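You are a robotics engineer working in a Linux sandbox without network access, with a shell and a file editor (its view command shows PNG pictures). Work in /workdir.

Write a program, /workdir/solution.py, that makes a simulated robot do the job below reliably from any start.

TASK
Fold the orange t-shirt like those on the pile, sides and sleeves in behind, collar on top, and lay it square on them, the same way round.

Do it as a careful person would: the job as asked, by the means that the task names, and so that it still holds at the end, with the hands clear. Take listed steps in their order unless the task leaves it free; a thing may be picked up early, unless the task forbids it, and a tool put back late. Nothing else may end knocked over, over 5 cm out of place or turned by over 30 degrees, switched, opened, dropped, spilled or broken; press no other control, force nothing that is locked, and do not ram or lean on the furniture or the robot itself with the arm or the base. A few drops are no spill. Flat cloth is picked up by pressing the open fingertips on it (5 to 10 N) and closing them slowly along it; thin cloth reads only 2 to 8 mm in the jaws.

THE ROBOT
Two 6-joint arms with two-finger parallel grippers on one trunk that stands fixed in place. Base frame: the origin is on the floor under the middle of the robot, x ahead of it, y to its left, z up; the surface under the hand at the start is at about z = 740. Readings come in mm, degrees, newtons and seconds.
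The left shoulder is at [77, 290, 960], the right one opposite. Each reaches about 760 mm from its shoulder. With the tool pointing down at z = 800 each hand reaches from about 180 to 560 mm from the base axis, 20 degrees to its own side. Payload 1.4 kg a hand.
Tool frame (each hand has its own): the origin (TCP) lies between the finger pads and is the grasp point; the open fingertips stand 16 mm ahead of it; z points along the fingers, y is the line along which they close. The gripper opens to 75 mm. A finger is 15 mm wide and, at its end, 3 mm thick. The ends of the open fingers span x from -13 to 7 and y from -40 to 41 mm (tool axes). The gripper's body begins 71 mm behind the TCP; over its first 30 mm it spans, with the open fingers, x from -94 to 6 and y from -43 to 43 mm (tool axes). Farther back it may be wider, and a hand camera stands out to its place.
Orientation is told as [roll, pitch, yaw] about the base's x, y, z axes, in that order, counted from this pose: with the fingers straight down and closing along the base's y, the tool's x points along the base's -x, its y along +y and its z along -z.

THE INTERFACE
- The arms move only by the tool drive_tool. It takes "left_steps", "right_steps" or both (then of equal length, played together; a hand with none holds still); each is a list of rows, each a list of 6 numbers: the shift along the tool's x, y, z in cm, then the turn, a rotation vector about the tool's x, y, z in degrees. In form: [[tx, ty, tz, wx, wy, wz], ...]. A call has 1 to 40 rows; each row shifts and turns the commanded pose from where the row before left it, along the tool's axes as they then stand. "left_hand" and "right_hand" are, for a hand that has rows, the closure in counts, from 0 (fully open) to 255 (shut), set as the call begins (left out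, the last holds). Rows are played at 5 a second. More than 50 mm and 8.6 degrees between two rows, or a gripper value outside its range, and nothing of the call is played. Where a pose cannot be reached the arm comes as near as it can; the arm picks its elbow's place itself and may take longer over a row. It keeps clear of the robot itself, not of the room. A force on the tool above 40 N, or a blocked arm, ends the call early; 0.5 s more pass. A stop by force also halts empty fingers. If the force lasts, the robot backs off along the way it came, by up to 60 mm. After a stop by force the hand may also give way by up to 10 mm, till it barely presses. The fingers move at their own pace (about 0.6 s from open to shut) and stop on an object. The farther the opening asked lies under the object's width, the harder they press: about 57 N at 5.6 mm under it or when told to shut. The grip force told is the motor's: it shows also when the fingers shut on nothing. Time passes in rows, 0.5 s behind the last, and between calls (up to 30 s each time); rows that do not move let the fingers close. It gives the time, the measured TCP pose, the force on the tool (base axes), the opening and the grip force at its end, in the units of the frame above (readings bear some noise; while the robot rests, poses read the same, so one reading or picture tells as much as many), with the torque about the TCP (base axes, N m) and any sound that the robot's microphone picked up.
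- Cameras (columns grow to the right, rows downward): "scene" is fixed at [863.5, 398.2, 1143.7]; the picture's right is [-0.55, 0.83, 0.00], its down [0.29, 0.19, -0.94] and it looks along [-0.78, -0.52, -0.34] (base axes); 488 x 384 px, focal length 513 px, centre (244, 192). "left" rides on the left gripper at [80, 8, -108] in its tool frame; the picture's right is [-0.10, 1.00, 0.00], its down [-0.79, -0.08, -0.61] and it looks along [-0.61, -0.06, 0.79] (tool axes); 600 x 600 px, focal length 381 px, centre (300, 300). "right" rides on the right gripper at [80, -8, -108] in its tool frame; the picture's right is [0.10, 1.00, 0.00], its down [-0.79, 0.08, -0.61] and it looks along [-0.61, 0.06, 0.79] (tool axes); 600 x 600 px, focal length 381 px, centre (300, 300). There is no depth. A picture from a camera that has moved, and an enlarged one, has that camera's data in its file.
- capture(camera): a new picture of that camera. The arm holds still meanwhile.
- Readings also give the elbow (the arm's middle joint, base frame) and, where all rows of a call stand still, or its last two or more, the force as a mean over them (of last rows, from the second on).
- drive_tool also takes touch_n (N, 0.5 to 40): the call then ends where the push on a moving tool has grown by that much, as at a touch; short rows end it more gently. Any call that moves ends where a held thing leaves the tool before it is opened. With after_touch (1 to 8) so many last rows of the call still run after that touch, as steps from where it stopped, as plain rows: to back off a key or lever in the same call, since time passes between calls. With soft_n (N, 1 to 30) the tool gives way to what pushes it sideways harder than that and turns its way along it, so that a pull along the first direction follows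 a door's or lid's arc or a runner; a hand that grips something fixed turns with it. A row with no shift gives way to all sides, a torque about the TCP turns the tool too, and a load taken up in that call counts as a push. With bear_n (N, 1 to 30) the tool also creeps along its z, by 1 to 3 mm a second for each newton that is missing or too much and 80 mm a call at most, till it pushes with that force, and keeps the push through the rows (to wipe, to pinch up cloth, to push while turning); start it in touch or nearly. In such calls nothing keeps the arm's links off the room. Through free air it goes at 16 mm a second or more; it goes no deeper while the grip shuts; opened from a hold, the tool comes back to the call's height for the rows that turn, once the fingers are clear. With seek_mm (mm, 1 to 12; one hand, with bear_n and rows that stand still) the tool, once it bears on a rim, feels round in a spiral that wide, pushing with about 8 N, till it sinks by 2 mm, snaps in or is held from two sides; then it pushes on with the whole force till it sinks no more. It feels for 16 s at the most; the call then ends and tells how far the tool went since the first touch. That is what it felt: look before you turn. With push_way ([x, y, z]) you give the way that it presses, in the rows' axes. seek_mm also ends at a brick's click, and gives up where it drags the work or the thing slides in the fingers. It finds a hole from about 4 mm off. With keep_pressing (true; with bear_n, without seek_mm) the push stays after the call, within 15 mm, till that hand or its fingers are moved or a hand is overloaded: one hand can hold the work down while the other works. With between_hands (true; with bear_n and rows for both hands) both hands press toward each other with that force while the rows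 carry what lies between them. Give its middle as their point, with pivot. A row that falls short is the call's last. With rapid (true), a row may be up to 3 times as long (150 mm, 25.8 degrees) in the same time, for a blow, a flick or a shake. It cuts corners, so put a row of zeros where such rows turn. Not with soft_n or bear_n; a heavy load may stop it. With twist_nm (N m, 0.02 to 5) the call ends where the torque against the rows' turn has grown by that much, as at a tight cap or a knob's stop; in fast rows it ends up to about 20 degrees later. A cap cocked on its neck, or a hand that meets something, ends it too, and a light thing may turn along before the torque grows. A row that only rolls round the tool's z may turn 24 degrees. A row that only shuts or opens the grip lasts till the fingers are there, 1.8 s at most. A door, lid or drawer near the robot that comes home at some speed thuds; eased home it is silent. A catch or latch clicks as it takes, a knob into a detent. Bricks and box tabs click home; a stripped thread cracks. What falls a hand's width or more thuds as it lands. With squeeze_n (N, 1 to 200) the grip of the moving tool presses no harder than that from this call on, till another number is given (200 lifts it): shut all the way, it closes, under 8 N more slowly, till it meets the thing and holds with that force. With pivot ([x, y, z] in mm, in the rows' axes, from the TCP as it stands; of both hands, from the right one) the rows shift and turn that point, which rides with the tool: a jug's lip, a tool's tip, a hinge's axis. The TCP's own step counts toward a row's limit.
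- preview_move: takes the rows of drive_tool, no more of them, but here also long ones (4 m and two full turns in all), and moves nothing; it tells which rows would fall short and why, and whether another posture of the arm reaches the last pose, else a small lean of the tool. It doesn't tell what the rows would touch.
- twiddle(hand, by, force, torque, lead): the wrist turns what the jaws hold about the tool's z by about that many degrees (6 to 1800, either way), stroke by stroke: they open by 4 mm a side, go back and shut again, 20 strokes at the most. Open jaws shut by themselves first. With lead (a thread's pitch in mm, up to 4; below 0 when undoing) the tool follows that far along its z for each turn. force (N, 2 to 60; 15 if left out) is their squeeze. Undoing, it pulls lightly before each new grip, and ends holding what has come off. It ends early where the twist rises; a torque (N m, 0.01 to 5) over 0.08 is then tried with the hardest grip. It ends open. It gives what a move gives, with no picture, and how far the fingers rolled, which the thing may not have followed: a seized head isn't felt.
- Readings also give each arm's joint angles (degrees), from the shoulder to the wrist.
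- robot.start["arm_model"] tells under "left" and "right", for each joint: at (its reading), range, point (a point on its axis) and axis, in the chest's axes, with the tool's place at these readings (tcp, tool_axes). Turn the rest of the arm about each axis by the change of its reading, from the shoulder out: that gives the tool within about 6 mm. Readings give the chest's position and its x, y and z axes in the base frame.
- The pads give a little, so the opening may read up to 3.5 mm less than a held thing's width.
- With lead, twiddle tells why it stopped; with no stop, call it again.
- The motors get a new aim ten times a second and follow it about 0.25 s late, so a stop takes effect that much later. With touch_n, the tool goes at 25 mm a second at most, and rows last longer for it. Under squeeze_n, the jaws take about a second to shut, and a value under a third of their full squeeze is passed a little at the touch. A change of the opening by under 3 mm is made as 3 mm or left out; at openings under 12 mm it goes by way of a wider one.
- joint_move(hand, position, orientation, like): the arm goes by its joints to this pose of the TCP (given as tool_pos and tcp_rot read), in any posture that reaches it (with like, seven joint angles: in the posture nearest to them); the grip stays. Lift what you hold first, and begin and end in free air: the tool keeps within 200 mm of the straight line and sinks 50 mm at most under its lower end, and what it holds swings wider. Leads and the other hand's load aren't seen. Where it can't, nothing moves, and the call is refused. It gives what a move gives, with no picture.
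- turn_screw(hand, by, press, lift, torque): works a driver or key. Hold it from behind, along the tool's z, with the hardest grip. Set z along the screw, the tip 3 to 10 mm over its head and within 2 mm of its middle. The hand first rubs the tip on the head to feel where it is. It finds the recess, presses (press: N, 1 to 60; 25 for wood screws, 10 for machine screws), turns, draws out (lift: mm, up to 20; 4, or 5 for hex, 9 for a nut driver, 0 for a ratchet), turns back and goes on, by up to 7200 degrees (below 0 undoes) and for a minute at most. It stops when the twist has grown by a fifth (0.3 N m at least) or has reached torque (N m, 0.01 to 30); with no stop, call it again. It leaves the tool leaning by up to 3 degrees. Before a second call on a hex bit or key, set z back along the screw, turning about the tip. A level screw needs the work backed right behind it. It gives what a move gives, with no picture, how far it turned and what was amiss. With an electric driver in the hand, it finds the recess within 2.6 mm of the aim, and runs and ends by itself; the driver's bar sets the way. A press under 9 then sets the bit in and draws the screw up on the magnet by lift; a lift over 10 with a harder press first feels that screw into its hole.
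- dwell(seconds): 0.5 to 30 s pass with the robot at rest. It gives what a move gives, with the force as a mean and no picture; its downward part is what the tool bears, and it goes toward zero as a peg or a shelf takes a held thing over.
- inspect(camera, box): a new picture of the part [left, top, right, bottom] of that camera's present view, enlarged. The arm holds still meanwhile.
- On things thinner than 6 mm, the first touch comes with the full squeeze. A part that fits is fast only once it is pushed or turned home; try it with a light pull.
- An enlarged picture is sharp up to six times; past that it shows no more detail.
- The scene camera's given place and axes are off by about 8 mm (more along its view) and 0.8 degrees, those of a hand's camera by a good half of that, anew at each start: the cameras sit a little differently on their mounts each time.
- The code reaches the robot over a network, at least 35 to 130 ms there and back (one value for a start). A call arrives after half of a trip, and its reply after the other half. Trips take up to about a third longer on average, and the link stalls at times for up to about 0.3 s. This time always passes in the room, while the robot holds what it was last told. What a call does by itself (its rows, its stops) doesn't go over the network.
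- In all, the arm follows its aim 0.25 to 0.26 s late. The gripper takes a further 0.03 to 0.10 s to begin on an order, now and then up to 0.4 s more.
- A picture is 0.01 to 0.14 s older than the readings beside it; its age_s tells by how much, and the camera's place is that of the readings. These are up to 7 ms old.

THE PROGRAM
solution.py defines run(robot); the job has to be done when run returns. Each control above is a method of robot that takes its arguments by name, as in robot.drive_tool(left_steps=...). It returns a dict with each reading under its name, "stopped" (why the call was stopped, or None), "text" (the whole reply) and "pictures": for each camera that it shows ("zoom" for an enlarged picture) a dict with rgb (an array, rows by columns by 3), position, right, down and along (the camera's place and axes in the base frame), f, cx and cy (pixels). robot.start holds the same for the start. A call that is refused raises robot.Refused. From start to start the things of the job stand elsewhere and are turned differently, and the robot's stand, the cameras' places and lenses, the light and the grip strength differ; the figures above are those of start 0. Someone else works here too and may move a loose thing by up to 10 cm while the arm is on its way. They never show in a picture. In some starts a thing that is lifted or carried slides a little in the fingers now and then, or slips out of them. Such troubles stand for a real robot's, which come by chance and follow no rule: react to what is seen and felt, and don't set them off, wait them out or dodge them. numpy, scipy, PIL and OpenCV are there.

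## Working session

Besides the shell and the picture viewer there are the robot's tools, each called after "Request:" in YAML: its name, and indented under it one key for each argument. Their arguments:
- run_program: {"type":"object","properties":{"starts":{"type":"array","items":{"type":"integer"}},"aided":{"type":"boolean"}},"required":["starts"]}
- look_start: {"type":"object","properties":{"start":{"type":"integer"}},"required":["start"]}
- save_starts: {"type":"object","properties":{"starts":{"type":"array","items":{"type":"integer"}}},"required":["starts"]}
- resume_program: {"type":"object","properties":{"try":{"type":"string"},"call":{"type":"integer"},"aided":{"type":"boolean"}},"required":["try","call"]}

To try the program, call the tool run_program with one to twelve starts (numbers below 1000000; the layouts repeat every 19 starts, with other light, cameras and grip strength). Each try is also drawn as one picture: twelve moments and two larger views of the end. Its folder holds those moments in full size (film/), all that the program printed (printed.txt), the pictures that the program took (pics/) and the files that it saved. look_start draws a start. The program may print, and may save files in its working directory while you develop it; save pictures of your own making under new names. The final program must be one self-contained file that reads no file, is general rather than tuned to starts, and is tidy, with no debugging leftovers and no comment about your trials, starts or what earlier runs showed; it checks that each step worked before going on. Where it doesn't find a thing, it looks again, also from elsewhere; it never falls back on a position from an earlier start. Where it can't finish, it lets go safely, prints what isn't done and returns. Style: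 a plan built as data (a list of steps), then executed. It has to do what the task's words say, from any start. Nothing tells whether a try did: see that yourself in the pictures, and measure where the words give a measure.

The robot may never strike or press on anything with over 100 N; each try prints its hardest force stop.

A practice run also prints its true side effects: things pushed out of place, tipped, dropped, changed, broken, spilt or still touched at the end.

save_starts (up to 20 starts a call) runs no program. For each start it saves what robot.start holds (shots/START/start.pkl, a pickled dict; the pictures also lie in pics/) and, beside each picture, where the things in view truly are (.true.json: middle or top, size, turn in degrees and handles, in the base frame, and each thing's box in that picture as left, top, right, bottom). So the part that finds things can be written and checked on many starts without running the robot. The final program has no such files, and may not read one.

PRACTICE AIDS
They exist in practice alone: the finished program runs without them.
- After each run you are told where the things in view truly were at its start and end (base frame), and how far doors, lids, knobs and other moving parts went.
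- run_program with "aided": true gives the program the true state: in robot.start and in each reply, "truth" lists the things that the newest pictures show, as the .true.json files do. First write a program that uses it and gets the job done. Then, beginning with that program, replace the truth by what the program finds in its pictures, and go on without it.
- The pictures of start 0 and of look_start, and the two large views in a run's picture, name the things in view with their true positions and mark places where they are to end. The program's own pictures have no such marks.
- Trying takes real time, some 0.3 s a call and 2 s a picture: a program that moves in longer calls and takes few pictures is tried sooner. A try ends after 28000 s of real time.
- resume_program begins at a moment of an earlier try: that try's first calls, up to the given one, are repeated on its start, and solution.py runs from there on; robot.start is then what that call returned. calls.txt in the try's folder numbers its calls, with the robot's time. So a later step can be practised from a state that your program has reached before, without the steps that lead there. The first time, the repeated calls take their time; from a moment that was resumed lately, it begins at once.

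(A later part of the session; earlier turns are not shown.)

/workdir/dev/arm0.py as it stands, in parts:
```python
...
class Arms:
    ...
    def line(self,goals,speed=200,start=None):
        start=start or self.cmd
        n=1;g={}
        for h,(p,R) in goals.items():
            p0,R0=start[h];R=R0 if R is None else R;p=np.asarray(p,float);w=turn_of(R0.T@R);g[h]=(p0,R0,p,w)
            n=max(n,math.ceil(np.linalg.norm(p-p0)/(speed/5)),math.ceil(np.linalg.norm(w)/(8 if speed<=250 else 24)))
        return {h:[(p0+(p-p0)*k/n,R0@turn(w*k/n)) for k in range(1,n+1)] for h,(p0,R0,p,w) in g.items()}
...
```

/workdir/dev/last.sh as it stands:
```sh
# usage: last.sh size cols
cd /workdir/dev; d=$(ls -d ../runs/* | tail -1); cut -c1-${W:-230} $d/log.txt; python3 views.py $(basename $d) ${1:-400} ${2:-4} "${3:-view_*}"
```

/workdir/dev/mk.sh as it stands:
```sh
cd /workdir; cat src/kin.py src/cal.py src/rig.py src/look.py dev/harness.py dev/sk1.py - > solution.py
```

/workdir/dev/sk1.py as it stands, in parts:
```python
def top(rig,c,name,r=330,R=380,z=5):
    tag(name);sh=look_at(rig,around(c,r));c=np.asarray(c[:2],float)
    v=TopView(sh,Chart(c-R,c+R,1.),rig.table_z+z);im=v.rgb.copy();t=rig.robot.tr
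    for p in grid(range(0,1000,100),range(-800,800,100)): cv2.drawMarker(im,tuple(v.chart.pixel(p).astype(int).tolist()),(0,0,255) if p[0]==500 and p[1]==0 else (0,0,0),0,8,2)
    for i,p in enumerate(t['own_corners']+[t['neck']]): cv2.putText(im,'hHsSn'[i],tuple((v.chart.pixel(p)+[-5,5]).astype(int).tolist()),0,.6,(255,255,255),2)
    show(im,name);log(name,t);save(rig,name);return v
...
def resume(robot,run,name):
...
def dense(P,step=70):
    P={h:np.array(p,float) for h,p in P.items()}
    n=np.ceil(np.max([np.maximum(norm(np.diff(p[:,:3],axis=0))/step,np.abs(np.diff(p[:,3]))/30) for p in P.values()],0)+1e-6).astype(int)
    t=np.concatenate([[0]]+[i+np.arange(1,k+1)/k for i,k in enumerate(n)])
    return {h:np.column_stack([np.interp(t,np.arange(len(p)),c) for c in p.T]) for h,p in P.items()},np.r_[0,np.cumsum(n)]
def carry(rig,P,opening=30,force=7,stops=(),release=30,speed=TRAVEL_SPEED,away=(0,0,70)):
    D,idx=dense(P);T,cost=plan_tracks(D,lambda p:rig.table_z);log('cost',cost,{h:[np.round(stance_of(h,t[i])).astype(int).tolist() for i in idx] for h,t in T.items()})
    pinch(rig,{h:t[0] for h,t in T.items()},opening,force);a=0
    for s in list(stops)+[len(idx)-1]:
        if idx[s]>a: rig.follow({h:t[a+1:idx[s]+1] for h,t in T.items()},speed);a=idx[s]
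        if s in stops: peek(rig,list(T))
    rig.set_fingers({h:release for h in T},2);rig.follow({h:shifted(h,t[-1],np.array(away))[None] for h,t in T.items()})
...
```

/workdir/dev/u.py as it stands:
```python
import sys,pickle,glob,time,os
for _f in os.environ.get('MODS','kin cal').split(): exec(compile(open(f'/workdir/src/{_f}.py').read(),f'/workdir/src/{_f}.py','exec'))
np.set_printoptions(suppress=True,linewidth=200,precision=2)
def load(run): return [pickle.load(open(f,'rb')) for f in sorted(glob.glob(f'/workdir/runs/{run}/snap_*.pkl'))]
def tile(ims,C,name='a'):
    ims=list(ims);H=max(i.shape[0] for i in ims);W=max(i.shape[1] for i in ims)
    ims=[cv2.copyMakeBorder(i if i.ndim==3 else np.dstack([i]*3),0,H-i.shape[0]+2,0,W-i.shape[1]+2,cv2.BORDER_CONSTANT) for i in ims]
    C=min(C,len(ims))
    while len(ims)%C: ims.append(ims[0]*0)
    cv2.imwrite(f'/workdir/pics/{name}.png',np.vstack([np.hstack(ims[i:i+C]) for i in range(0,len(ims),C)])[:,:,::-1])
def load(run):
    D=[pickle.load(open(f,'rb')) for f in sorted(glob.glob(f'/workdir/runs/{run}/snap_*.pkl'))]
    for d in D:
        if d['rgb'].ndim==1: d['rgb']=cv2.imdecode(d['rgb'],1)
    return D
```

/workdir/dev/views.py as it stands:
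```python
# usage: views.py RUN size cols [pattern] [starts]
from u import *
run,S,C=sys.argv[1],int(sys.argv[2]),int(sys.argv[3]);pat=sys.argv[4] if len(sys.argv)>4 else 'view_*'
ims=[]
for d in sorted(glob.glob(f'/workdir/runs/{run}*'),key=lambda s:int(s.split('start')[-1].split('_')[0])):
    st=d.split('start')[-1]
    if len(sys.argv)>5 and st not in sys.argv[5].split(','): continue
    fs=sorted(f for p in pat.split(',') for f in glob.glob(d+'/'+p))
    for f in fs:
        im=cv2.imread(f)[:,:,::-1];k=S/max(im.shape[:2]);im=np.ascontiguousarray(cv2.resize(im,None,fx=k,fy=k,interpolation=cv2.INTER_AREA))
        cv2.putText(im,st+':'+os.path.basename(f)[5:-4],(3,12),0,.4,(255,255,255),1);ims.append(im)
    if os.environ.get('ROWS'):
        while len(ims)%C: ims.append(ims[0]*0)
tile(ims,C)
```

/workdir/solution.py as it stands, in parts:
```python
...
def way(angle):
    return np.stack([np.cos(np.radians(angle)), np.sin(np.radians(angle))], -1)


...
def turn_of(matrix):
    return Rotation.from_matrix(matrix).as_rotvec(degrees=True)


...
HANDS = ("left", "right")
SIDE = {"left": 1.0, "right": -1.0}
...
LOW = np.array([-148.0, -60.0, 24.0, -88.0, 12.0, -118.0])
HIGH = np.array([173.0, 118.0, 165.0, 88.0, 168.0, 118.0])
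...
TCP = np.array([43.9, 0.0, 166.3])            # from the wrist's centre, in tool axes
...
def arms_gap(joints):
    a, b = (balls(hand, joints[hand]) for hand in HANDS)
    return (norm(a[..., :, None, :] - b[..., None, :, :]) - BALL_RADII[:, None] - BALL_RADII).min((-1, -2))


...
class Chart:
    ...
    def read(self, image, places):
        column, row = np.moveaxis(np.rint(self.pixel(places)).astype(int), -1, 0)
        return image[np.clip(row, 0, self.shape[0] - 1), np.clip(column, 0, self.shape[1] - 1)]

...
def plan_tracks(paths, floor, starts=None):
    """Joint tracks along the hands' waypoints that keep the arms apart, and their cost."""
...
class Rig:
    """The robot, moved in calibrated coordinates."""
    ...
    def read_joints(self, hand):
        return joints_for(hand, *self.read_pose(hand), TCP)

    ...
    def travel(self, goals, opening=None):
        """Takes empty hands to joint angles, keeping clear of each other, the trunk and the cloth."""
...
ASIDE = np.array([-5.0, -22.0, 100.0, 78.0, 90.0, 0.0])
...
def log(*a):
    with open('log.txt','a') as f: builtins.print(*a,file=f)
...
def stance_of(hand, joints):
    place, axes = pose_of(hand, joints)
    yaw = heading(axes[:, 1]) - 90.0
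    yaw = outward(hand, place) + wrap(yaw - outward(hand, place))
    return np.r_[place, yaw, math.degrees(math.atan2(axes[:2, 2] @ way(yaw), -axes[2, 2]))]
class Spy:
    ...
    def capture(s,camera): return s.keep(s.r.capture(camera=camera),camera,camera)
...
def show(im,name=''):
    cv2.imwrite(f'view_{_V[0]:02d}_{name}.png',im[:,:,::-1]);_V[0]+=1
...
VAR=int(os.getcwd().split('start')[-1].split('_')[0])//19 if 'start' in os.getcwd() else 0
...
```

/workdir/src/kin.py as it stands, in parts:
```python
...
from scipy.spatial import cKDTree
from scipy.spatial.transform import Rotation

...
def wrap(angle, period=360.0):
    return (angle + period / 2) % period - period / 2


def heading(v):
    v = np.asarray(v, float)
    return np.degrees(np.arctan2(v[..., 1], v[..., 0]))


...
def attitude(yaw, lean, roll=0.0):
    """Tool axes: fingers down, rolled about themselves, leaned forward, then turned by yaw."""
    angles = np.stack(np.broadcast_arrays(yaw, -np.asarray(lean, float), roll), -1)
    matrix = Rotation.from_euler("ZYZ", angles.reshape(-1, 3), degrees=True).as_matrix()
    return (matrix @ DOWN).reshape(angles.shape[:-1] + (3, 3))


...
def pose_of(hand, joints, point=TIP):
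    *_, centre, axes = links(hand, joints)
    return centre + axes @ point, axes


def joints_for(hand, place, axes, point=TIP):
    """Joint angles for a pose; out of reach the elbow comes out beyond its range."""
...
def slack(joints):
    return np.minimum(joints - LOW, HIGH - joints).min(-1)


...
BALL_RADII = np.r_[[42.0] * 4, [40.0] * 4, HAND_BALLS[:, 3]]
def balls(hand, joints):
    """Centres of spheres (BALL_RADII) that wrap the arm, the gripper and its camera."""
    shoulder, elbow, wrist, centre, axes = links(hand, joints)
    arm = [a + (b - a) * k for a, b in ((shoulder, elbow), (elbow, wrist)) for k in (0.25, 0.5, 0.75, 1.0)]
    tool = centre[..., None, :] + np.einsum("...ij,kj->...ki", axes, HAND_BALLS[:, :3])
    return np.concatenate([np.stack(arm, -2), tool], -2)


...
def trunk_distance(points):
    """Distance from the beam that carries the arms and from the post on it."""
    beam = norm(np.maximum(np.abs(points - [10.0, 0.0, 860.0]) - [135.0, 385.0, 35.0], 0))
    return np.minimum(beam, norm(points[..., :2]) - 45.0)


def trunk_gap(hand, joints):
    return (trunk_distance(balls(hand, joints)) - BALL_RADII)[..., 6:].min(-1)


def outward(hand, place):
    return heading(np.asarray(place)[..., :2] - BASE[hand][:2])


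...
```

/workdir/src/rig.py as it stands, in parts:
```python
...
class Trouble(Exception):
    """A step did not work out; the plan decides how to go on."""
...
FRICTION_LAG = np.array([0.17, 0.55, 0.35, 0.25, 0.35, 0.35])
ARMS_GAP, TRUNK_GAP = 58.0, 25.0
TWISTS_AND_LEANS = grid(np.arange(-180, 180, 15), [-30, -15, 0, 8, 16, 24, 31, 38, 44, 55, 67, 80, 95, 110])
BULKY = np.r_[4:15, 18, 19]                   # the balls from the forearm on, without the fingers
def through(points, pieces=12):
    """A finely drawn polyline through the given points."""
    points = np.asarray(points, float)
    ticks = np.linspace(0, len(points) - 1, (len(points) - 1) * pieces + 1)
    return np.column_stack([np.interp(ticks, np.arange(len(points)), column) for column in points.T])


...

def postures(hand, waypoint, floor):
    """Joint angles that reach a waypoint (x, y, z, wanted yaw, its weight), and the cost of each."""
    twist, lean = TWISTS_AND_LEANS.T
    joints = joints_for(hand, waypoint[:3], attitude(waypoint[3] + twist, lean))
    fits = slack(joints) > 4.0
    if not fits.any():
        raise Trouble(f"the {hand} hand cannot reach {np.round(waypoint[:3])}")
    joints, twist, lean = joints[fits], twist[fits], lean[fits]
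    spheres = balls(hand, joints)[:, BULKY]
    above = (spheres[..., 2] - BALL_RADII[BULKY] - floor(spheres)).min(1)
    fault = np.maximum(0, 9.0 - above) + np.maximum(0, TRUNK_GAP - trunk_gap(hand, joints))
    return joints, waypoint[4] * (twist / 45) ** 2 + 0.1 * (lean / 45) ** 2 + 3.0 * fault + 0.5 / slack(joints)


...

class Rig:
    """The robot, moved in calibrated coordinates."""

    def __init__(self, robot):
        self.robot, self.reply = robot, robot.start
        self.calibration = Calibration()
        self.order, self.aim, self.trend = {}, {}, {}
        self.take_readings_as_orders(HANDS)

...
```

View /workdir/pics/a.png

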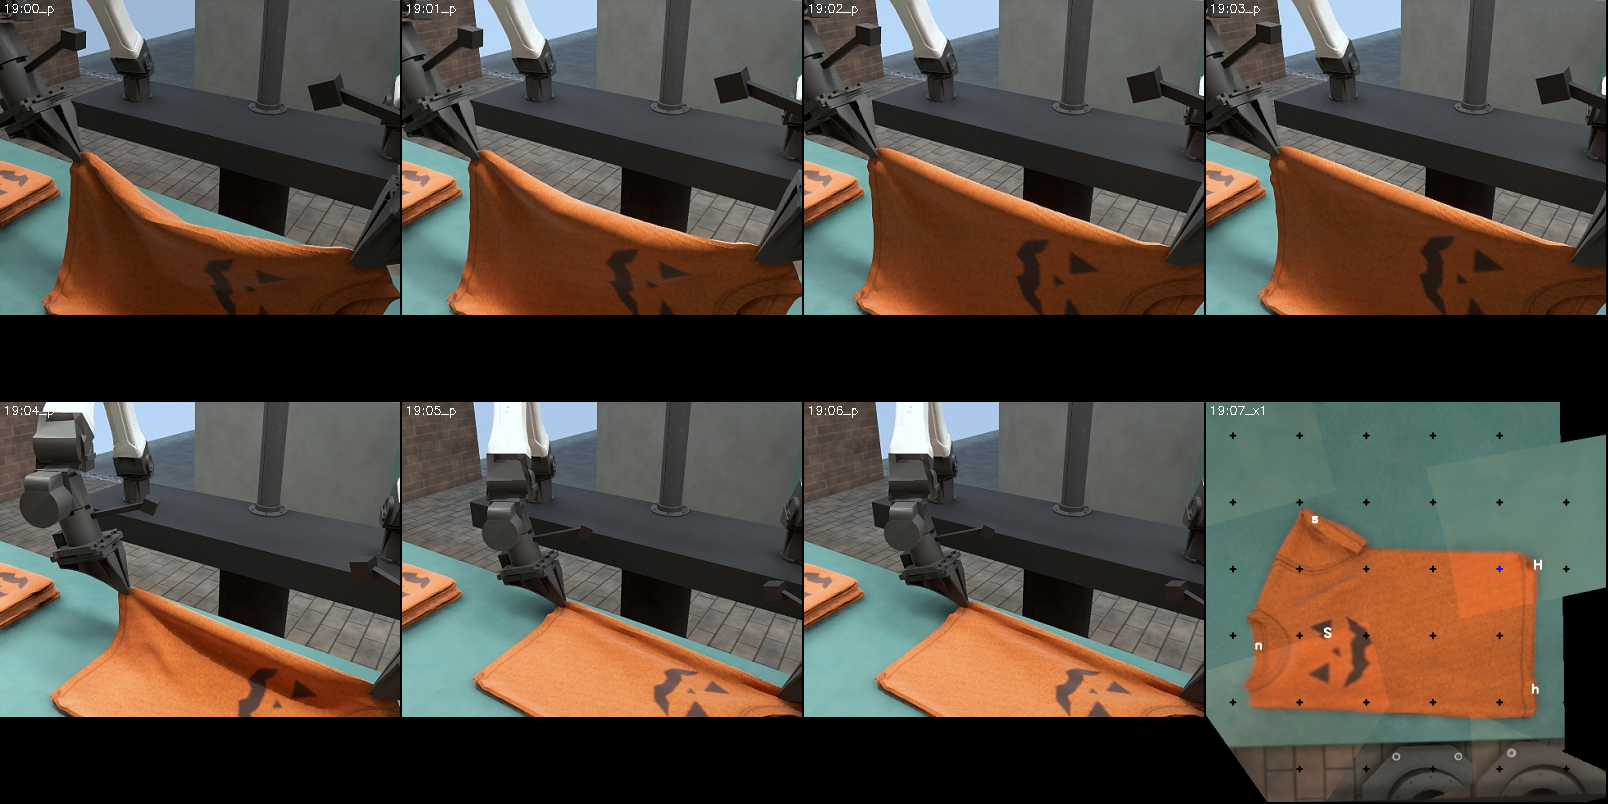

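```bash
cd /workdir && sh dev/mk.sh <<'E'
def run(robot):
    robot,rig=resume(robot,'013_start19','x1')
    pts=[(430,840,.2,15),(320,940,.1,26),(325,915,.1,26),(400,835,.3,26),(472,757,1,26)]
    P={'left':[[470,332,740,90,3]]+[[x,332+s,z,90,3*k] for x,z,k,s in pts],'right':[[466,-26,740,-90,3]]+[[x-4,-26-s,z,-90,3*k] for x,z,k,s in pts]}
    global peek
    peek=lambda rig,h:show(rig.robot.capture(camera='scene')['pictures']['scene']['rgb'],'p')
    carry(rig,P,opening=44,stops=[2,4,5],release=20)
    top(rig,[400,140],'x2',260,300)
E
sed -i 's/for s in list(stops)+\[len(idx)-1\]:/for s in sorted(set(list(stops)+[len(idx)-1])):/' dev/sk1.py solution.py
```

```text
(no output)
```

Request:
resume_program:
  try: "013_start19"
  call: 72
  aided: true

```text
start 19: the program ran to its end; ended at 146 s after 16 calls; force stops 0; side effects: none; picture: runs/014_start19/film.png
truly, at the start (base frame, mm): orange t-shirt middle [498.0, 46.0, 766.0], its own corners (two of the hem, then the upper outer ends) [[516.0, 40.0, 741.0], [480.0, 96.0, 741.0], [457.0, 132.0, 745.0], [565.0, -26.0, 741.0]], the middle of its top edge [494.0, 161.0, 741.0], 24% lying open; folded orange t-shirt middle [463.0, -353.0, 771.0], turned -89.0 degrees; folded orange t-shirt middle [461.0, -350.0, 750.0], turned -91.0 degrees
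truly, at the end (base frame, mm): orange t-shirt middle [397.0, 166.0, 748.0], its own corners (two of the hem, then the upper outer ends) [[333.0, -52.0, 742.0], [433.0, -57.0, 742.0], [401.0, 282.0, 752.0], [407.0, 258.0, 741.0]], the middle of its top edge [404.0, 360.0, 742.0], 56% lying open
```

```bash
cd /workdir/dev && W=330 sh last.sh | tail -9
```

```text
78 real 190 sim 138.2  | l6 [316 346 940  90  -4] off [ -1 -11  -1] F [ 1.6 -3.4  0.7] w 3.0 | r6 [317 -39 949 -75 -18] off [ 4 12  7] F [ 1.3  3.7 -0.7] w 3.0
80 real 199 sim 139.7  | l4 [393 343 836  90  -3] off [-10 -14   3] F [-2.6 -3.3  0.4] w 3.0 | r4 [388 -41 842 -75 -18] off [-10  11   9] F [-1.7  3.2 -0.1] w 3.0
82 real 208 sim 141.1  | l4 [467 343 760  90  -3] off [ -7 -14   5] F [-2.7 -2.7  0.5] w 3.0 | r4 [459 -37 768 -89 -18] off [-11  15  13] F [-3.   1.8  1.4] w 3.0
84 real 215 sim 142.3  | l2 [468 349 758  90  -1] off [-6 -8  4] F [-1.1 -0.6  0.4] w 19.8 | r2 [462 -43 766 -90 -17] off [-8 10 11] F [-1.3 -0.   0.5] w 19.8
85 real 218 sim 143.4  | l2 [470 350 826  90  -1] off [-5 -8 -7] F [-0.1  0.4 -0.1] w 19.8 | r2 [458 -48 830 -90 -16] off [-12   6  -3] F [-2.2 -1.  -0.5] w 19.8
## x2
86 real 221 sim 146.0  | l10 [ 404  157 1126  102  -34] off [ 4  4 -1] F [0.7 0.7 0.1] w 75.0 | r10 [ 339 -104 1197  -98  -46] off [-1  3  0] F [-1.1  0.4 -2.2] w 74.7
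x2 {'name': 'orange t-shirt', 'centre': [397.0, 166.0, 748.0], 'corners': [[483.0, -65.0, 751.0], [485.0, 353.0, 769.0], [307.0, 353.0, 747.0], [289.0, -54.0, 746.0]], 'top_z': 773.0, 'own_corners': [[333.0, -52.0, 742.0], [433.0, -57.0, 742.0], [401.0, 282.0, 752.0], [407.0, 258.0, 741.0]], 'lies_open': 0.56, 'neck': [404.0, 36
SAVED x2 call 88
```

View /workdir/pics/a.png

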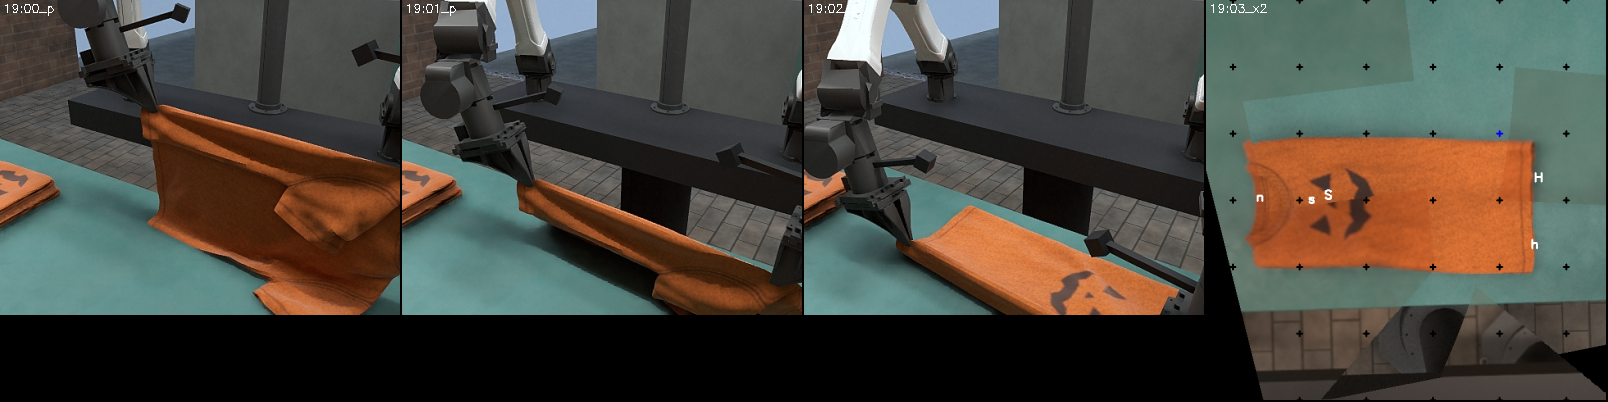

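```bash
cd /workdir && cat >> dev/sk1.py <<'E'
def pair(rows):
    "rows: x,y,z,heading of right->left line,separation,yaw,weight"
    r=np.array(rows,float)
    return {h:np.c_[r[:,:2]+SIDE[h]*way(r[:,3])*r[:,4:5]/2,r[:,2],r[:,5:7]] for h in HANDS}
E
sh dev/mk.sh <<'E'
def run(robot):
    robot,rig=resume(robot,'014_start19','x2')
    P=pair([(394,150,740,180,152,0,2),(394,150,850,175,175,-5,.3),(420,100,1010,150,180,-20,.1),(540,-150,1030,100,180,-45,0),(565,-305,1025,85,180,-45,0),(560,-315,995,88,180,-45,0),(465,-345,885,90,180,-60,.1),(357,-353,798,90,180,-90,1)])
    carry(rig,P,opening=44,stops=[2,4,6,7],release=20)
    top(rig,[463,-353],'x3',160,200,60)
E
cat > dev/dry.py <<'E'
# dry-run the planning of an experiment
src=open('/workdir/solution.py').read()
exec(src)
class R: table_z=740.
def resume(*a): return None,R
def top(*a,**k): pass
def carry(rig,P,**k):
    D,idx=dense(P);t=time.time();T,cost=plan_tracks(D,lambda p:740.);print('cost',cost,time.time()-t)
    for i in idx: print({h:np.round(stance_of(h,t[i])).astype(int).tolist() for h,t in T.items()},arms_gap(T)[i] if len(T)>1 else '')
run(None)
E
cd dev; python3 dry.py
```

```text
Traceback (most recent call last):
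  File "/workdir/dev/dry.py", line 10, in <module>
    run(None)
    ~~~^^^^^^
  File "<string>", line 810, in run
  File "/workdir/dev/dry.py", line 8, in carry
    D,idx=dense(P);t=time.time();T,cost=plan_tracks(D,lambda p:740.);print('cost',cost,time.time()-t)
                                        ~~~~~~~~~~~^^^^^^^^^^^^^^^^^
  File "<string>", line 520, in plan_tracks
Trouble: the arms would be in each other's way
```

```bash
cd /workdir/dev && MODS="kin cal rig" python3 - <<'E'
from u import *
def best(c,hd,sep,yaw,w=2,z=740):
    O={h:postures(h,np.r_[np.array(c)+SIDE[h]*way(hd)*sep/2,z,yaw,w],lambda p:740.) for h in HANDS}
    O={h:(j[k<20],k[k<20]) for h,(j,k) in O.items()}
    g=arms_gap({'left':O['left'][0][:,None],'right':O['right'][0][None]})
    C=O['left'][1][:,None]+O['right'][1]+np.maximum(0,58-g)/3;i,j=np.unravel_index(C.argmin(),C.shape)
    return round(C[i,j],1),round(g[i,j]),np.round(stance_of('left',O['left'][0][i])[3:]),np.round(stance_of('right',O['right'][0][j])[3:])
for c in[(394,150),(394,50),(450,120)]:
  for hd in(180,160,140,120,90,60,40,20,0):
    print(c,hd,best(c,hd,152,wrap(hd,180)),best(c,hd,152,wrap(hd-90,180)))
E
```

```text
Traceback (most recent call last):
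  File "<stdin>", line 10, in <module>
  File "<stdin>", line 7, in best
NameError: name 'stance_of' is not defined
```

```bash
cd /workdir/dev && cat >> u.py <<'E'
def stance_of(hand, joints):
    place, axes = pose_of(hand, joints)
    yaw = heading(axes[:, 1]) - 90.0
    yaw = outward(hand, place) + wrap(yaw - outward(hand, place))
    return np.r_[place, yaw, math.degrees(math.atan2(axes[:2, 2] @ way(yaw), -axes[2, 2]))]
E
MODS="kin cal rig" python3 - <<'E'
from u import *
def best(c,hd,sep,yaw,w=2,z=740):
    O={}
    for h in HANDS:
        j,k=zip(*[postures(h,np.r_[np.array(c)+SIDE[h]*way(hd)*sep/2,z,yaw+f,w],lambda p:740.) for f in(0,180)]);O[h]=np.vstack(j),np.hstack(k)
    O={h:(j[k<10],k[k<10]) for h,(j,k) in O.items()}
    g=arms_gap({'left':O['left'][0][:,None],'right':O['right'][0][None]})
    C=O['left'][1][:,None]+O['right'][1]+np.maximum(0,58-g)/3;i,j=np.unravel_index(C.argmin(),C.shape)
    return f"{C[i,j]:.1f} gap {g[i,j]:.0f} {np.round(stance_of('left',O['left'][0][i])[3:])} {np.round(stance_of('right',O['right'][0][j])[3:])}"
for c in[(394,150),(394,50),(450,120)]:
  for hd in(180,150,120,90,60,30,0):
    print(c,hd,best(c,hd,152,wrap(hd,180)),'|',best(c,hd,152,wrap(hd-90,180)))
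E
```

```text
(394, 150) 180 3.7 gap 54 [-0. 44.] [45. 38.] | 1.5 gap 57 [-120.  -15.] [90. 44.]
(394, 150) 150 2.2 gap 59 [-30.  31.] [-75. -15.] | 0.4 gap 63 [ 75. -15.] [60. 44.]
(394, 150) 120 0.1 gap 63 [-60.  38.] [-60. -15.] | 0.3 gap 63 [ 45. -15.] [30. 44.]
(394, 150) 90 0.1 gap 63 [ 90. -15.] [90. 38.] | 0.4 gap 63 [ 15. -15.] [ 0. 44.]
(394, 150) 60 0.1 gap 63 [ 60. -15.] [60. 38.] | 0.3 gap 63 [-15.   0.] [150. -15.]
(394, 150) 30 0.1 gap 63 [ 30. -15.] [30. 38.] | 0.3 gap 79 [105. -15.] [-60. -15.]
(394, 150) 0 0.7 gap 64 [ 15. -15.] [15. 44.] | 0.4 gap 63 [ 75. -15.] [90. 44.]
(394, 50) 180 2.5 gap 58 [-15.  44.] [45. 38.] | 0.4 gap 63 [-90.  44.] [-75. -15.]
(394, 50) 150 0.3 gap 59 [-30.  44.] [150.  16.] | 0.4 gap 63 [ 75. -15.] [60. 44.]
(394, 50) 120 0.1 gap 63 [-60.  38.] [-60. -15.] | 0.3 gap 63 [-150.  -15.] [15.  0.]
(394, 50) 90 0.1 gap 62 [-90.  31.] [90. 31.] | 0.4 gap 63 [ 15. -15.] [ 0. 44.]
(394, 50) 60 0.1 gap 63 [ 60. -15.] [60. 38.] | 0.1 gap 66 [-30. -15.] [150. -15.]
(394, 50) 30 0.1 gap 63 [ 30. -15.] [30. 38.] | 0.4 gap 63 [-60.  44.] [-75. -15.]
(394, 50) 0 2.1 gap 81 [ 45. -15.] [ 0. 44.] | 0.4 gap 63 [ 75. -15.] [90. 44.]
(450, 120) 180 2.5 gap 58 [-15.  44.] [45. 38.] | 2.0 gap 59 [ 90. -30.] [75. 44.]
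(450, 120) 150 2.5 gap 58 [-45.  44.] [15. 38.] | 0.4 gap 63 [ 75. -15.] [60. 44.]
(450, 120) 120 0.4 gap 62 [-60.  38.] [-75. -15.] | 0.3 gap 63 [ 45. -15.] [30. 44.]
(450, 120) 90 0.1 gap 63 [ 90. -15.] [90. 38.] | 0.4 gap 63 [ 15. -15.] [ 0. 44.]
(450, 120) 60 0.1 gap 63 [ 60. -15.] [60. 38.] | 0.3 gap 63 [-15.   0.] [150. -15.]
(450, 120) 30 1.0 gap 64 [ 60. -15.] [30. 38.] | 0.4 gap 67 [105. -15.] [-60.  -0.]
(450, 120) 0 2.4 gap 58 [-45.  38.] [15. 44.] | 0.4 gap 63 [ 75. -15.] [90. 44.]
```

```bash
cd /workdir && python3 - <<'E'
s=open('src/rig.py').read()
a=s.index('def postures');b=s.index('class Rig')
s=s[:a]+'''class Postures:
    """The ways in which a hand can reach a waypoint: x, y, z, the wanted yaw and how much that matters."""

    def __init__(self, hand, waypoint, floor):
        twist, lean = TWISTS_AND_LEANS.T
        joints = joints_for(hand, waypoint[:3], attitude(waypoint[3] + twist, lean))
        fits = np.flatnonzero(slack(joints) > 4.0)
        spheres = balls(hand, joints[fits])[:, BULKY]
        room = np.minimum((spheres[..., 2] - BALL_RADII[BULKY] - floor(spheres)).min(1) - FLOOR_GAP,
                          trunk_gap(hand, joints[fits]) - TRUNK_GAP)
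        fits = fits[room > 0]
        if not len(fits):
            raise Trouble(f"the {hand} hand cannot reach {np.round(waypoint[:3])}")
        self.joints = joints[fits]
        self.spheres = balls(hand, self.joints)[:, 2:].astype(np.float32)
        strain = 0.1 * (lean[fits] / 45) ** 2 + 0.5 / slack(self.joints)
        self.costs = [strain + waypoint[4] * (wrap(twist[fits] + flip) / 45) ** 2 for flip in (0, 180)]

    def gaps(self, other):
        apart = cdist(self.spheres.reshape(-1, 3), other.spheres.transpose(1, 0, 2).reshape(-1, 3))
        apart = (apart.reshape(self.spheres.shape[:2] + (-1,)) - BALL_RADII[2:, None]).min(1)
        return (apart.reshape(len(apart), -1, len(other.joints)) - BALL_RADII[2:, None]).min(1)

    def steps_from(self, other):
        return (cdist(self.joints, other.joints, "sqeuclidean") / 45 ** 2).astype(np.float32)


def plan_tracks(paths, floor):
    """The cheapest joint tracks along the hands' waypoints that keep the arms apart, and their cost."""
    options = [[Postures(hand, waypoint, floor) for waypoint in path] for hand, path in paths.items()]
    crowding = [np.maximum(0, ARMS_GAP - both[0].gaps(both[1])) ** 2 / 12 if len(both) == 2 else 0.0
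                for both in zip(*options)]
    steps = [[after.steps_from(before) for before, after in zip(line, line[1:])] for line in options]
    best = None
    for flips in np.ndindex((2,) * len(paths)):
        totals = []
        for k, both in enumerate(zip(*options)):
            total = totals[-1] if k else 0.0
            if k and len(both) == 1:
                total = (steps[0][k - 1] + total).min(1)
            elif k:
                rows, columns = (np.argsort(total.min(axis))[:40] for axis in (1, 0))
                total = (steps[0][k - 1][:, rows, None] + total[np.ix_(rows, columns)]).min(1)
                total = (total[:, :, None] + steps[1][k - 1].T[columns]).min(1)
            totals.append(total + crowding[k] + sum(np.ix_(*(one.costs[flip] for one, flip in zip(both, flips)))))
        if best is None or totals[-1].min() < best[-1].min():
            best = totals
    picks = []
    for k in reversed(range(len(best))):
        onward = sum(np.ix_(*(line[k][pick] for line, pick in zip(steps, picks[0])))) if picks else 0.0
        picks.insert(0, np.unravel_index((best[k] + onward).argmin(), best[k].shape))
    tracks = {hand: np.array([one.joints[pick[i]] for one, pick in zip(options[i], picks)]) for i, hand in enumerate(paths)}
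    if len(tracks) == 2 and arms_gap({hand: through(track, 3) for hand, track in tracks.items()}).min() < ARMS_GAP - 12:
        raise Trouble("the arms would be in each other's way")
    return tracks, best[-1].min()


'''+s[b:]
s=s.replace("ARMS_GAP, TRUNK_GAP = 58.0, 25.0","ARMS_GAP, TRUNK_GAP, FLOOR_GAP = 60.0, 22.0, 9.0")
open('src/rig.py','w').write(s)
k=open('src/kin.py').read().replace("from scipy.spatial.transform","from scipy.spatial.distance import cdist\nfrom scipy.spatial.transform");open('src/kin.py','w').write(k)
E
sh dev/mk.sh <<'E'
def run(robot):
    robot,rig=resume(robot,'014_start19','x2')
    P=pair([(394,150,740,180,152,0,2),(394,150,850,175,175,-5,.3),(420,100,1010,150,180,-20,.1),(540,-150,1030,100,180,-45,0),(565,-305,1025,85,180,-45,0),(560,-315,995,88,180,-45,0),(465,-345,885,90,180,-60,.1),(357,-353,798,90,180,-90,1)])
    carry(rig,P,opening=44,stops=[2,4,6,7],release=20)
    top(rig,[463,-353],'x3',160,200,60)
E
cd dev; python3 dry.py
```

```text
cost 22.563890806235747 0.16816329956054688
{'left': [318, 150, 740, 0, 44], 'right': [470, 150, 740, 60, 31]} 67.33666629543512
{'left': [307, 158, 850, -50, 44], 'right': [481, 142, 850, 40, 38]} 61.50511598748761
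{'left': [342, 145, 1010, -35, 38], 'right': [498, 55, 1010, 25, 44]} 73.29501505771768
{'left': [524, -61, 1030, -60, 55], 'right': [556, -239, 1030, 0, 38]} 103.59233116028051
{'left': [573, -215, 1025, -60, 80], 'right': [557, -395, 1025, -45, 44]} 82.93431292820384
{'left': [563, -225, 995, -60, 80], 'right': [557, -405, 995, -45, 38]} 80.36846201315464
{'left': [465, -255, 885, -75, 67], 'right': [465, -435, 885, -60, 16]} 66.99240823499245
{'left': [357, -263, 798, -90, 55], 'right': [357, -443, 798, -90, -15]} 119.52536514801739
```

Request:
resume_program:
  try: "014_start19"
  call: 88
  aided: true

```text
start 19: the program crashed; ended at 153 s after 2 calls; force stops 0; side effects: none; picture: runs/015_start19/film.png
truly, at the start (base frame, mm): orange t-shirt middle [498.0, 46.0, 766.0], its own corners (two of the hem, then the upper outer ends) [[516.0, 40.0, 741.0], [480.0, 96.0, 741.0], [457.0, 132.0, 745.0], [565.0, -26.0, 741.0]], the middle of its top edge [494.0, 161.0, 741.0], 24% lying open; folded orange t-shirt middle [463.0, -353.0, 771.0], turned -89.0 degrees; folded orange t-shirt middle [461.0, -350.0, 750.0], turned -91.0 degrees
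truly, at the end (base frame, mm): orange t-shirt middle [397.0, 166.0, 748.0], its own corners (two of the hem, then the upper outer ends) [[333.0, -52.0, 742.0], [433.0, -57.0, 742.0], [401.0, 282.0, 752.0], [407.0, 258.0, 741.0]], the middle of its top edge [404.0, 360.0, 742.0], 56% lying open
Traceback (most recent call last):
  File "solution.py", line 821, in run
    carry(rig,P,opening=44,stops=[2,4,6,7],release=20)
    ~~~~~^^^^^^^^^^^^^^^^^^^^^^^^^^^^^^^^^^^^^^^^^^^^^
  File "solution.py", line 803, in carry
    pinch(rig,{h:t[0] for h,t in T.items()},opening,force);a=0
    ~~~~~^^^^^^^^^^^^^^^^^^^^^^^^^^^^^^^^^^^^^^^^^^^^^^^^^
  File "solution.py", line 792, in pinch
    rig.travel(G,{h:opening for h in Q})
    ~~~~~~~~~~^^^^^^^^^^^^^^^^^^^^^^^^^^
  File "solution.py", line 631, in travel
    self.play(rows_of(best[1], TRAVEL_SPEED), opening)
    ~~~~~~~~~^^^^^^^^^^^^^^^^^^^^^^^^^^^^^^^^^^^^^^^^^
  File "solution.py", line 604, in play
    self.drive({hand: [self.step_to(hand, q) for q in joints[first:first + 40]] for hand, joints in rows.items()},
    ~~~~~~~~~~^^^^^^^^^^^^^^^^^^^^^^^^^^^^^^^^^^^^^^^^^^^^^^^^^^^^^^^^^^^^^^^^^^^^^^^^^^^^^^^^^^^^^^^^^^^^^^^^^^^^
  File "solution.py", line 599, in drive
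    raise Trouble(f"a move was cut short: {fault}")
<run_path>.Trouble: a move was cut short: left hand out of reach, approached as far as the arm can
```

```bash
cd /workdir/dev && W=400 sh last.sh 320 5
```

```text
cost 22.563890806235747 {'left': [[318, 150, 740, 0, 44], [307, 158, 850, -50, 44], [342, 145, 1010, -35, 38], [524, -61, 1030, -60, 55], [573, -215, 1025, -60, 80], [563, -225, 995, -60, 80], [465, -255, 885, -75, 67], [357, -263, 798, -90, 55]], 'right': [[470, 150, 740, 60, 31], [481, 142, 850, 40, 38], [498, 55, 1010, 25, 44], [556, -239, 1030, 0, 38], [557, -395, 1025, -45, 44], [557, -405, 9
90 real 76 sim 153.3  | l22 [325 139 819   4  42] off [  7 -10   8] F [ 0.8 -0.8  0.2] w 44.1 | r22 [462 147 814  59  31] off [-9 -4  7] F [-0.8  0.4 -0.3] w 43.8 left hand out of reach, approached as far as the arm can: row 22 (row 22: the arm would meet the robot's body; short by 9.0 mm and 4.0 degrees)Traceback (most recent call last):
  File "/workdir/dev/views.py", line 14, in <module>
    tile(ims,C)
    ~~~~^^^^^^^
  File "/workdir/dev/u.py", line 6, in tile
    ims=list(ims);H=max(i.shape[0] for i in ims);W=max(i.shape[1] for i in ims)
                    ~~~^^^^^^^^^^^^^^^^^^^^^^^^^
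ValueError: max() iterable argument is empty
```

View /workdir/pics/a.png

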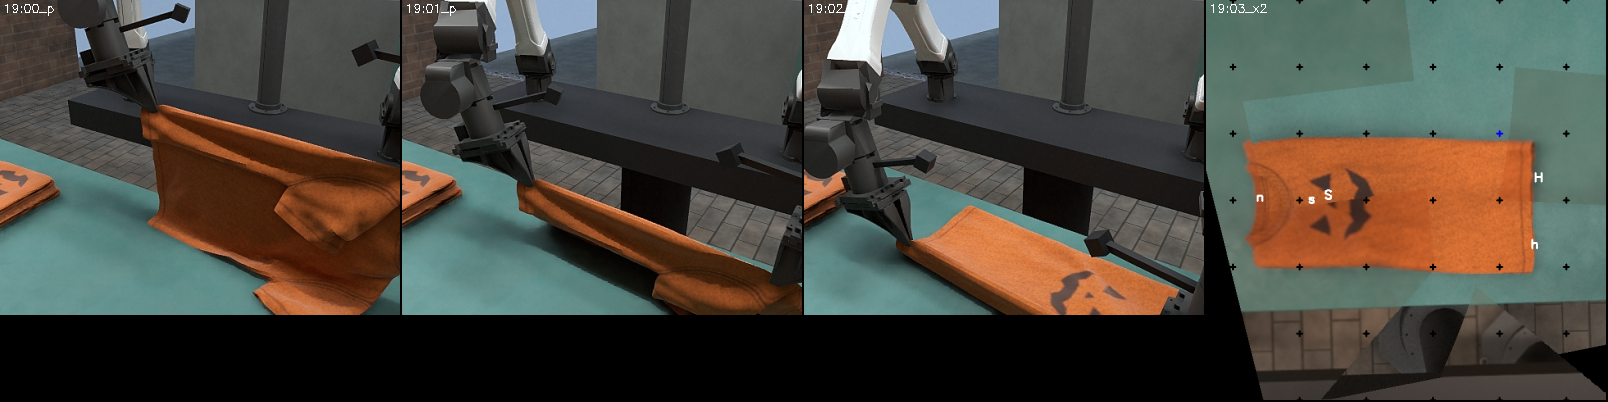

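```bash
cd /workdir && cp solution.py /tmp/x3.py && sh dev/mk.sh <<'E'
def run(robot):
    rig=Rig(robot);rng=np.random.default_rng(VAR);out=[]
    h='left';o='right'
    if VAR%2: h,o=o,h
    rig.travel({o:ASIDE+[-60,0,0,0,0,0]*np.array(-1 if 0 else 1)})
    p0,a0=rig.order[h];q0=joints_for(h,p0,a0,TCP);n=0;t0=time.time()
    while n<70 and time.time()-t0<200:
        q=rng.uniform(LOW+3,HIGH-3);q[0]=rng.uniform(-60,90)
        tr=through([q0,q],24)
        g=trunk_gap(h,tr)
        if n%3<2 and not(-25<g[-1]<10): continue
        if n%3==2 and (g.min()<60 or q[2]<120): continue
        if pose_of(h,q)[0][2]<730: continue
        P,A=pose_of(h,tr,TCP);rows=[np.r_[A[i].T@(P[i+1]-P[i])/10,turn_of(A[i].T@A[i+1])].tolist() for i in range(24)]
        try: r=robot.preview_move(**{h+'_steps':rows})
        except robot.Refused as e: continue
        out.append((h,tr,r['text']));n+=1
    pickle.dump(out,open('prev.pkl','wb'));log(time.time()-t0,rig.read_joints(o))
E
```

```text
(no output)
```

Request:
run_program:
  starts: [0,19,38,57]
  aided: true

```text
start 0: the program ran to its end; ended at 10 s after 71 calls; force stops 0; side effects: none; picture: runs/016_start0/film.png
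truly, at the start (base frame, mm): orange t-shirt middle [498.0, 46.0, 766.0], its own corners (two of the hem, then the upper outer ends) [[516.0, 40.0, 741.0], [480.0, 96.0, 741.0], [457.0, 132.0, 745.0], [565.0, -26.0, 741.0]], the middle of its top edge [494.0, 161.0, 741.0], 24% lying open; folded orange t-shirt middle [463.0, -353.0, 771.0], turned -89.0 degrees; folded orange t-shirt middle [461.0, -350.0, 750.0], turned -91.0 degrees
truly, at the end (base frame, mm): orange t-shirt middle [498.0, 46.0, 766.0], its own corners (two of the hem, then the upper outer ends) [[516.0, 40.0, 741.0], [480.0, 96.0, 741.0], [457.0, 132.0, 745.0], [565.0, -26.0, 741.0]], the middle of its top edge [494.0, 161.0, 741.0], 24% lying open

start 19: the program ran to its end; ended at 7 s after 71 calls; force stops 0; side effects: none; picture: runs/016_start19/film.png
truly, at the start (base frame, mm): orange t-shirt middle [498.0, 46.0, 766.0], its own corners (two of the hem, then the upper outer ends) [[516.0, 40.0, 741.0], [480.0, 96.0, 741.0], [457.0, 132.0, 745.0], [565.0, -26.0, 741.0]], the middle of its top edge [494.0, 161.0, 741.0], 24% lying open; folded orange t-shirt middle [463.0, -353.0, 771.0], turned -89.0 degrees; folded orange t-shirt middle [461.0, -350.0, 750.0], turned -91.0 degrees
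truly, at the end (base frame, mm): orange t-shirt middle [498.0, 46.0, 766.0], its own corners (two of the hem, then the upper outer ends) [[516.0, 40.0, 741.0], [480.0, 96.0, 741.0], [457.0, 132.0, 745.0], [565.0, -26.0, 741.0]], the middle of its top edge [494.0, 161.0, 741.0], 24% lying open; folded orange t-shirt middle [463.0, -353.0, 771.0], turned -89.0 degrees; folded orange t-shirt middle [461.0, -350.0, 750.0], turned -91.0 degrees

start 38: the program ran to its end; ended at 7 s after 71 calls; force stops 0; side effects: none; picture: runs/016_start38/film.png
truly, at the start (base frame, mm): orange t-shirt middle [498.0, 46.0, 766.0], its own corners (two of the hem, then the upper outer ends) [[516.0, 40.0, 741.0], [480.0, 97.0, 741.0], [457.0, 132.0, 745.0], [565.0, -26.0, 741.0]], the middle of its top edge [494.0, 161.0, 741.0], 24% lying open; folded orange t-shirt middle [463.0, -353.0, 771.0], turned -89.0 degrees; folded orange t-shirt middle [461.0, -350.0, 750.0], turned -91.0 degrees
truly, at the end (base frame, mm): orange t-shirt middle [498.0, 46.0, 766.0], its own corners (two of the hem, then the upper outer ends) [[516.0, 40.0, 741.0], [480.0, 97.0, 741.0], [457.0, 132.0, 745.0], [565.0, -26.0, 741.0]], the middle of its top edge [494.0, 161.0, 741.0], 24% lying open

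start 57: the program ran to its end; ended at 13 s after 71 calls; force stops 0; side effects: none; picture: runs/016_start57/film.png
truly, at the start (base frame, mm): orange t-shirt middle [498.0, 46.0, 766.0], its own corners (two of the hem, then the upper outer ends) [[516.0, 40.0, 741.0], [480.0, 96.0, 741.0], [457.0, 132.0, 745.0], [565.0, -26.0, 741.0]], the middle of its top edge [494.0, 161.0, 741.0], 24% lying open; folded orange t-shirt middle [463.0, -353.0, 771.0], turned -89.0 degrees; folded orange t-shirt middle [461.0, -350.0, 750.0], turned -91.0 degrees
truly, at the end (base frame, mm): orange t-shirt middle [498.0, 46.0, 766.0], its own corners (two of the hem, then the upper outer ends) [[516.0, 40.0, 741.0], [480.0, 96.0, 741.0], [457.0, 132.0, 745.0], [565.0, -26.0, 741.0]], the middle of its top edge [494.0, 161.0, 741.0], 24% lying open; folded orange t-shirt middle [463.0, -353.0, 771.0], turned -89.0 degrees; folded orange t-shirt middle [461.0, -350.0, 750.0], turned -91.0 degrees
```

```bash
cd /workdir/dev && cat ../runs/016*/log.txt; python3 - <<'E'
from u import *
D=sum([pickle.load(open(f,'rb')) for f in glob.glob('../runs/016*/prev.pkl')],[])
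for d in D[:4]: print(d[2][:500]);print()
E
```

```text
18.315841674804688 [-64.6 -22.5  99.9  78.1  90.9   0.3]
17.333311319351196 [-65.4 -21.8  99.3  78.2  90.3  -0.6]
18.284715175628662 [-64.5 -22.2  99.8  78.   90.7   0.2]
20.88656449317932 [-65.1 -22.1  99.5  78.2  90.3  -0.1]
right hand would fall short: row 17, 18, 19, 20, 21, 22, 23, 24 (row 17: the arm would meet the robot's body; short by 12.0 mm and 7.0 degrees; no clear posture reaches the last pose from here)

right hand would fall short: row 14, 15, 16, 17, 18, 19, 20, 21, 22, 23, 24 (row 14: the arm would meet the robot's body; short by 11.0 mm and 2.0 degrees; no clear posture reaches the last pose from here)

every row is in reach

right hand would fall short: row 8, 9, 10, 11, 12, 13, 14, 15, 16, 17, 18, 19, 20, 21, 22, 23, 24 (row 8: the arm would meet the robot's body; short by 7.0 mm and 2.0 degrees; no clear posture reaches the last pose from here)
```

```bash
cd /workdir/dev && python3 - <<'E'
from u import *
import re
from scipy.optimize import minimize
D=sum([pickle.load(open(f,'rb')) for f in glob.glob('../runs/016*/prev.pkl')],[])
ok=[];bad=[];why={}
for h,tr,t in D:
    m=re.search(r'\(row (\d+): ([^;]*);',t);B=balls(h,tr)
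    if m:
        k=int(m[1]);why[m[2]]=why.get(m[2],0)+1
        if 'body' in m[2]: bad.append((B[k],tr[k]))
        else: print(m[2],tr[k])
        ok+=list(B[max(0,k-3):k])
    else: ok+=list(B[-6:])
print(why)
Q=np.array([b[1] for b in bad]);ok=np.array(ok);bad=np.array([b[0] for b in bad])
g=lambda B:(trunk_distance(B)-BALL_RADII)[:,6:]
print(np.percentile(g(ok).min(1),[0,2,5,10]),np.sort(g(bad).min(1))[::-1][:40].round())
for i in np.argsort(-g(bad).min(1))[:22]: k=g(bad)[i].argmin()+6;print(g(bad)[i].min().round(),k,bad[i,k].round(),Q[i].round())
q=joints_for('left',np.array([325,139,819.]),attitude(4,42));print(trunk_gap('left',q),q,g(balls('left',q)[None]))
E
```

```text
the arm can't take that pose from this posture [-31.07 -34.43  62.96  18.08  64.89  73.24]
the arm would meet the other arm [  85.47   29.65   85.25   -5.87  152.58 -109.61]
the arm would meet the other arm [ 78.69  60.31  42.73  24.29  83.43 -28.54]
the arm would meet the other arm [ 71.82  22.4   50.81  28.72  42.29 -63.31]
the arm would meet the other arm [ 73.13  -0.84 105.11  -6.8   32.27 -89.42]
the arm would meet the other arm [76.18 25.25 44.36  4.33 72.49 35.81]
{"the arm would meet the robot's body": 128, "the arm can't take that pose from this posture": 1, 'the arm would meet the other arm': 5}
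[-37.2  -21.01 -15.07  -5.83] [56. 45. 42. 42. 41. 38. 38. 37. 36. 36. 36. 35. 35. 35. 35. 34. 32. 31. 31. 31. 28. 27. 27. 27. 27. 26. 25. 25. 24. 24. 24. 24. 22. 22. 22. 22. 21. 19. 19. 18.]
56.0 17 [198. 217. 949.] [ -7. -27. 139.  62.  53.  -3.]
45.0 16 [ 198. -357.  781.] [-14.  58. 113.  66. 107.  54.]
42.0 17 [130. 198. 957.] [  2. -25. 140.  78.  61.  31.]
42.0 12 [179. 316. 766.] [ 13.  71. 120.  55. 111. -66.]
41.0 12 [ 180. -277.  768.] [ -9.  62. 128.  44.  64.  51.]
38.0 16 [206. 136. 813.] [ 44.  45. 108.  64.  83. -23.]
38.0 19 [207. 131. 888.] [ 29.  65. 111.  61.  52.  27.]
37.0 15 [ 204. -196.  812.] [ 41.  56. 106.  75. 100. -10.]
36.0 17 [ 167. -351.  773.] [-17.  68. 105.  78.  86. -43.]
36.0 17 [196. 126. 801.] [ 14.  66. 108.  81.  51.  67.]
36.0 11 [ 196. -162.  790.] [ 47.  56. 112.  63. 111.  -7.]
35.0 17 [ 181. -214.  782.] [ 16.  60. 107.  71.  70. -10.]
35.0 15 [ 202. -400.  831.] [ -8.  57. 114.  78. 136.  15.]
35.0 17 [ 185. -194.  786.] [  7.  61. 111.  78.  73.  80.]
35.0 6 [ 214. -319.  796.] [ -7.  95. 141.  20. 139. -88.]
34.0 16 [201. 163. 808.] [ 34.  47. 111.  64.  70. -40.]
32.0 17 [196. 300. 821.] [ 24.  62. 108.  82. 115.  24.]
31.0 12 [ 193. -270.  794.] [-17.  77. 118.  70.  41.  36.]
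31.0 16 [200. 273. 877.] [  8.  -0. 140.  52.  83. -37.]
31.0 12 [ 202. -133.  866.] [ 24.  28. 140.  23.  34.  90.]
28.0 17 [ 32. 194. 943.] [ 66. -30. 139.  76.  56. -42.]
27.0 11 [182. 201. 788.] [  1.  47. 153.  -2.  42. 106.]
6.084763509875245 [ 43.17   0.86 146.84   0.83 119.39  38.72] [[160.26 127.1   88.08 101.39 107.02 112.86 117.74 153.04 157.84 132.2  134.3  150.6   56.95   6.08]]
```

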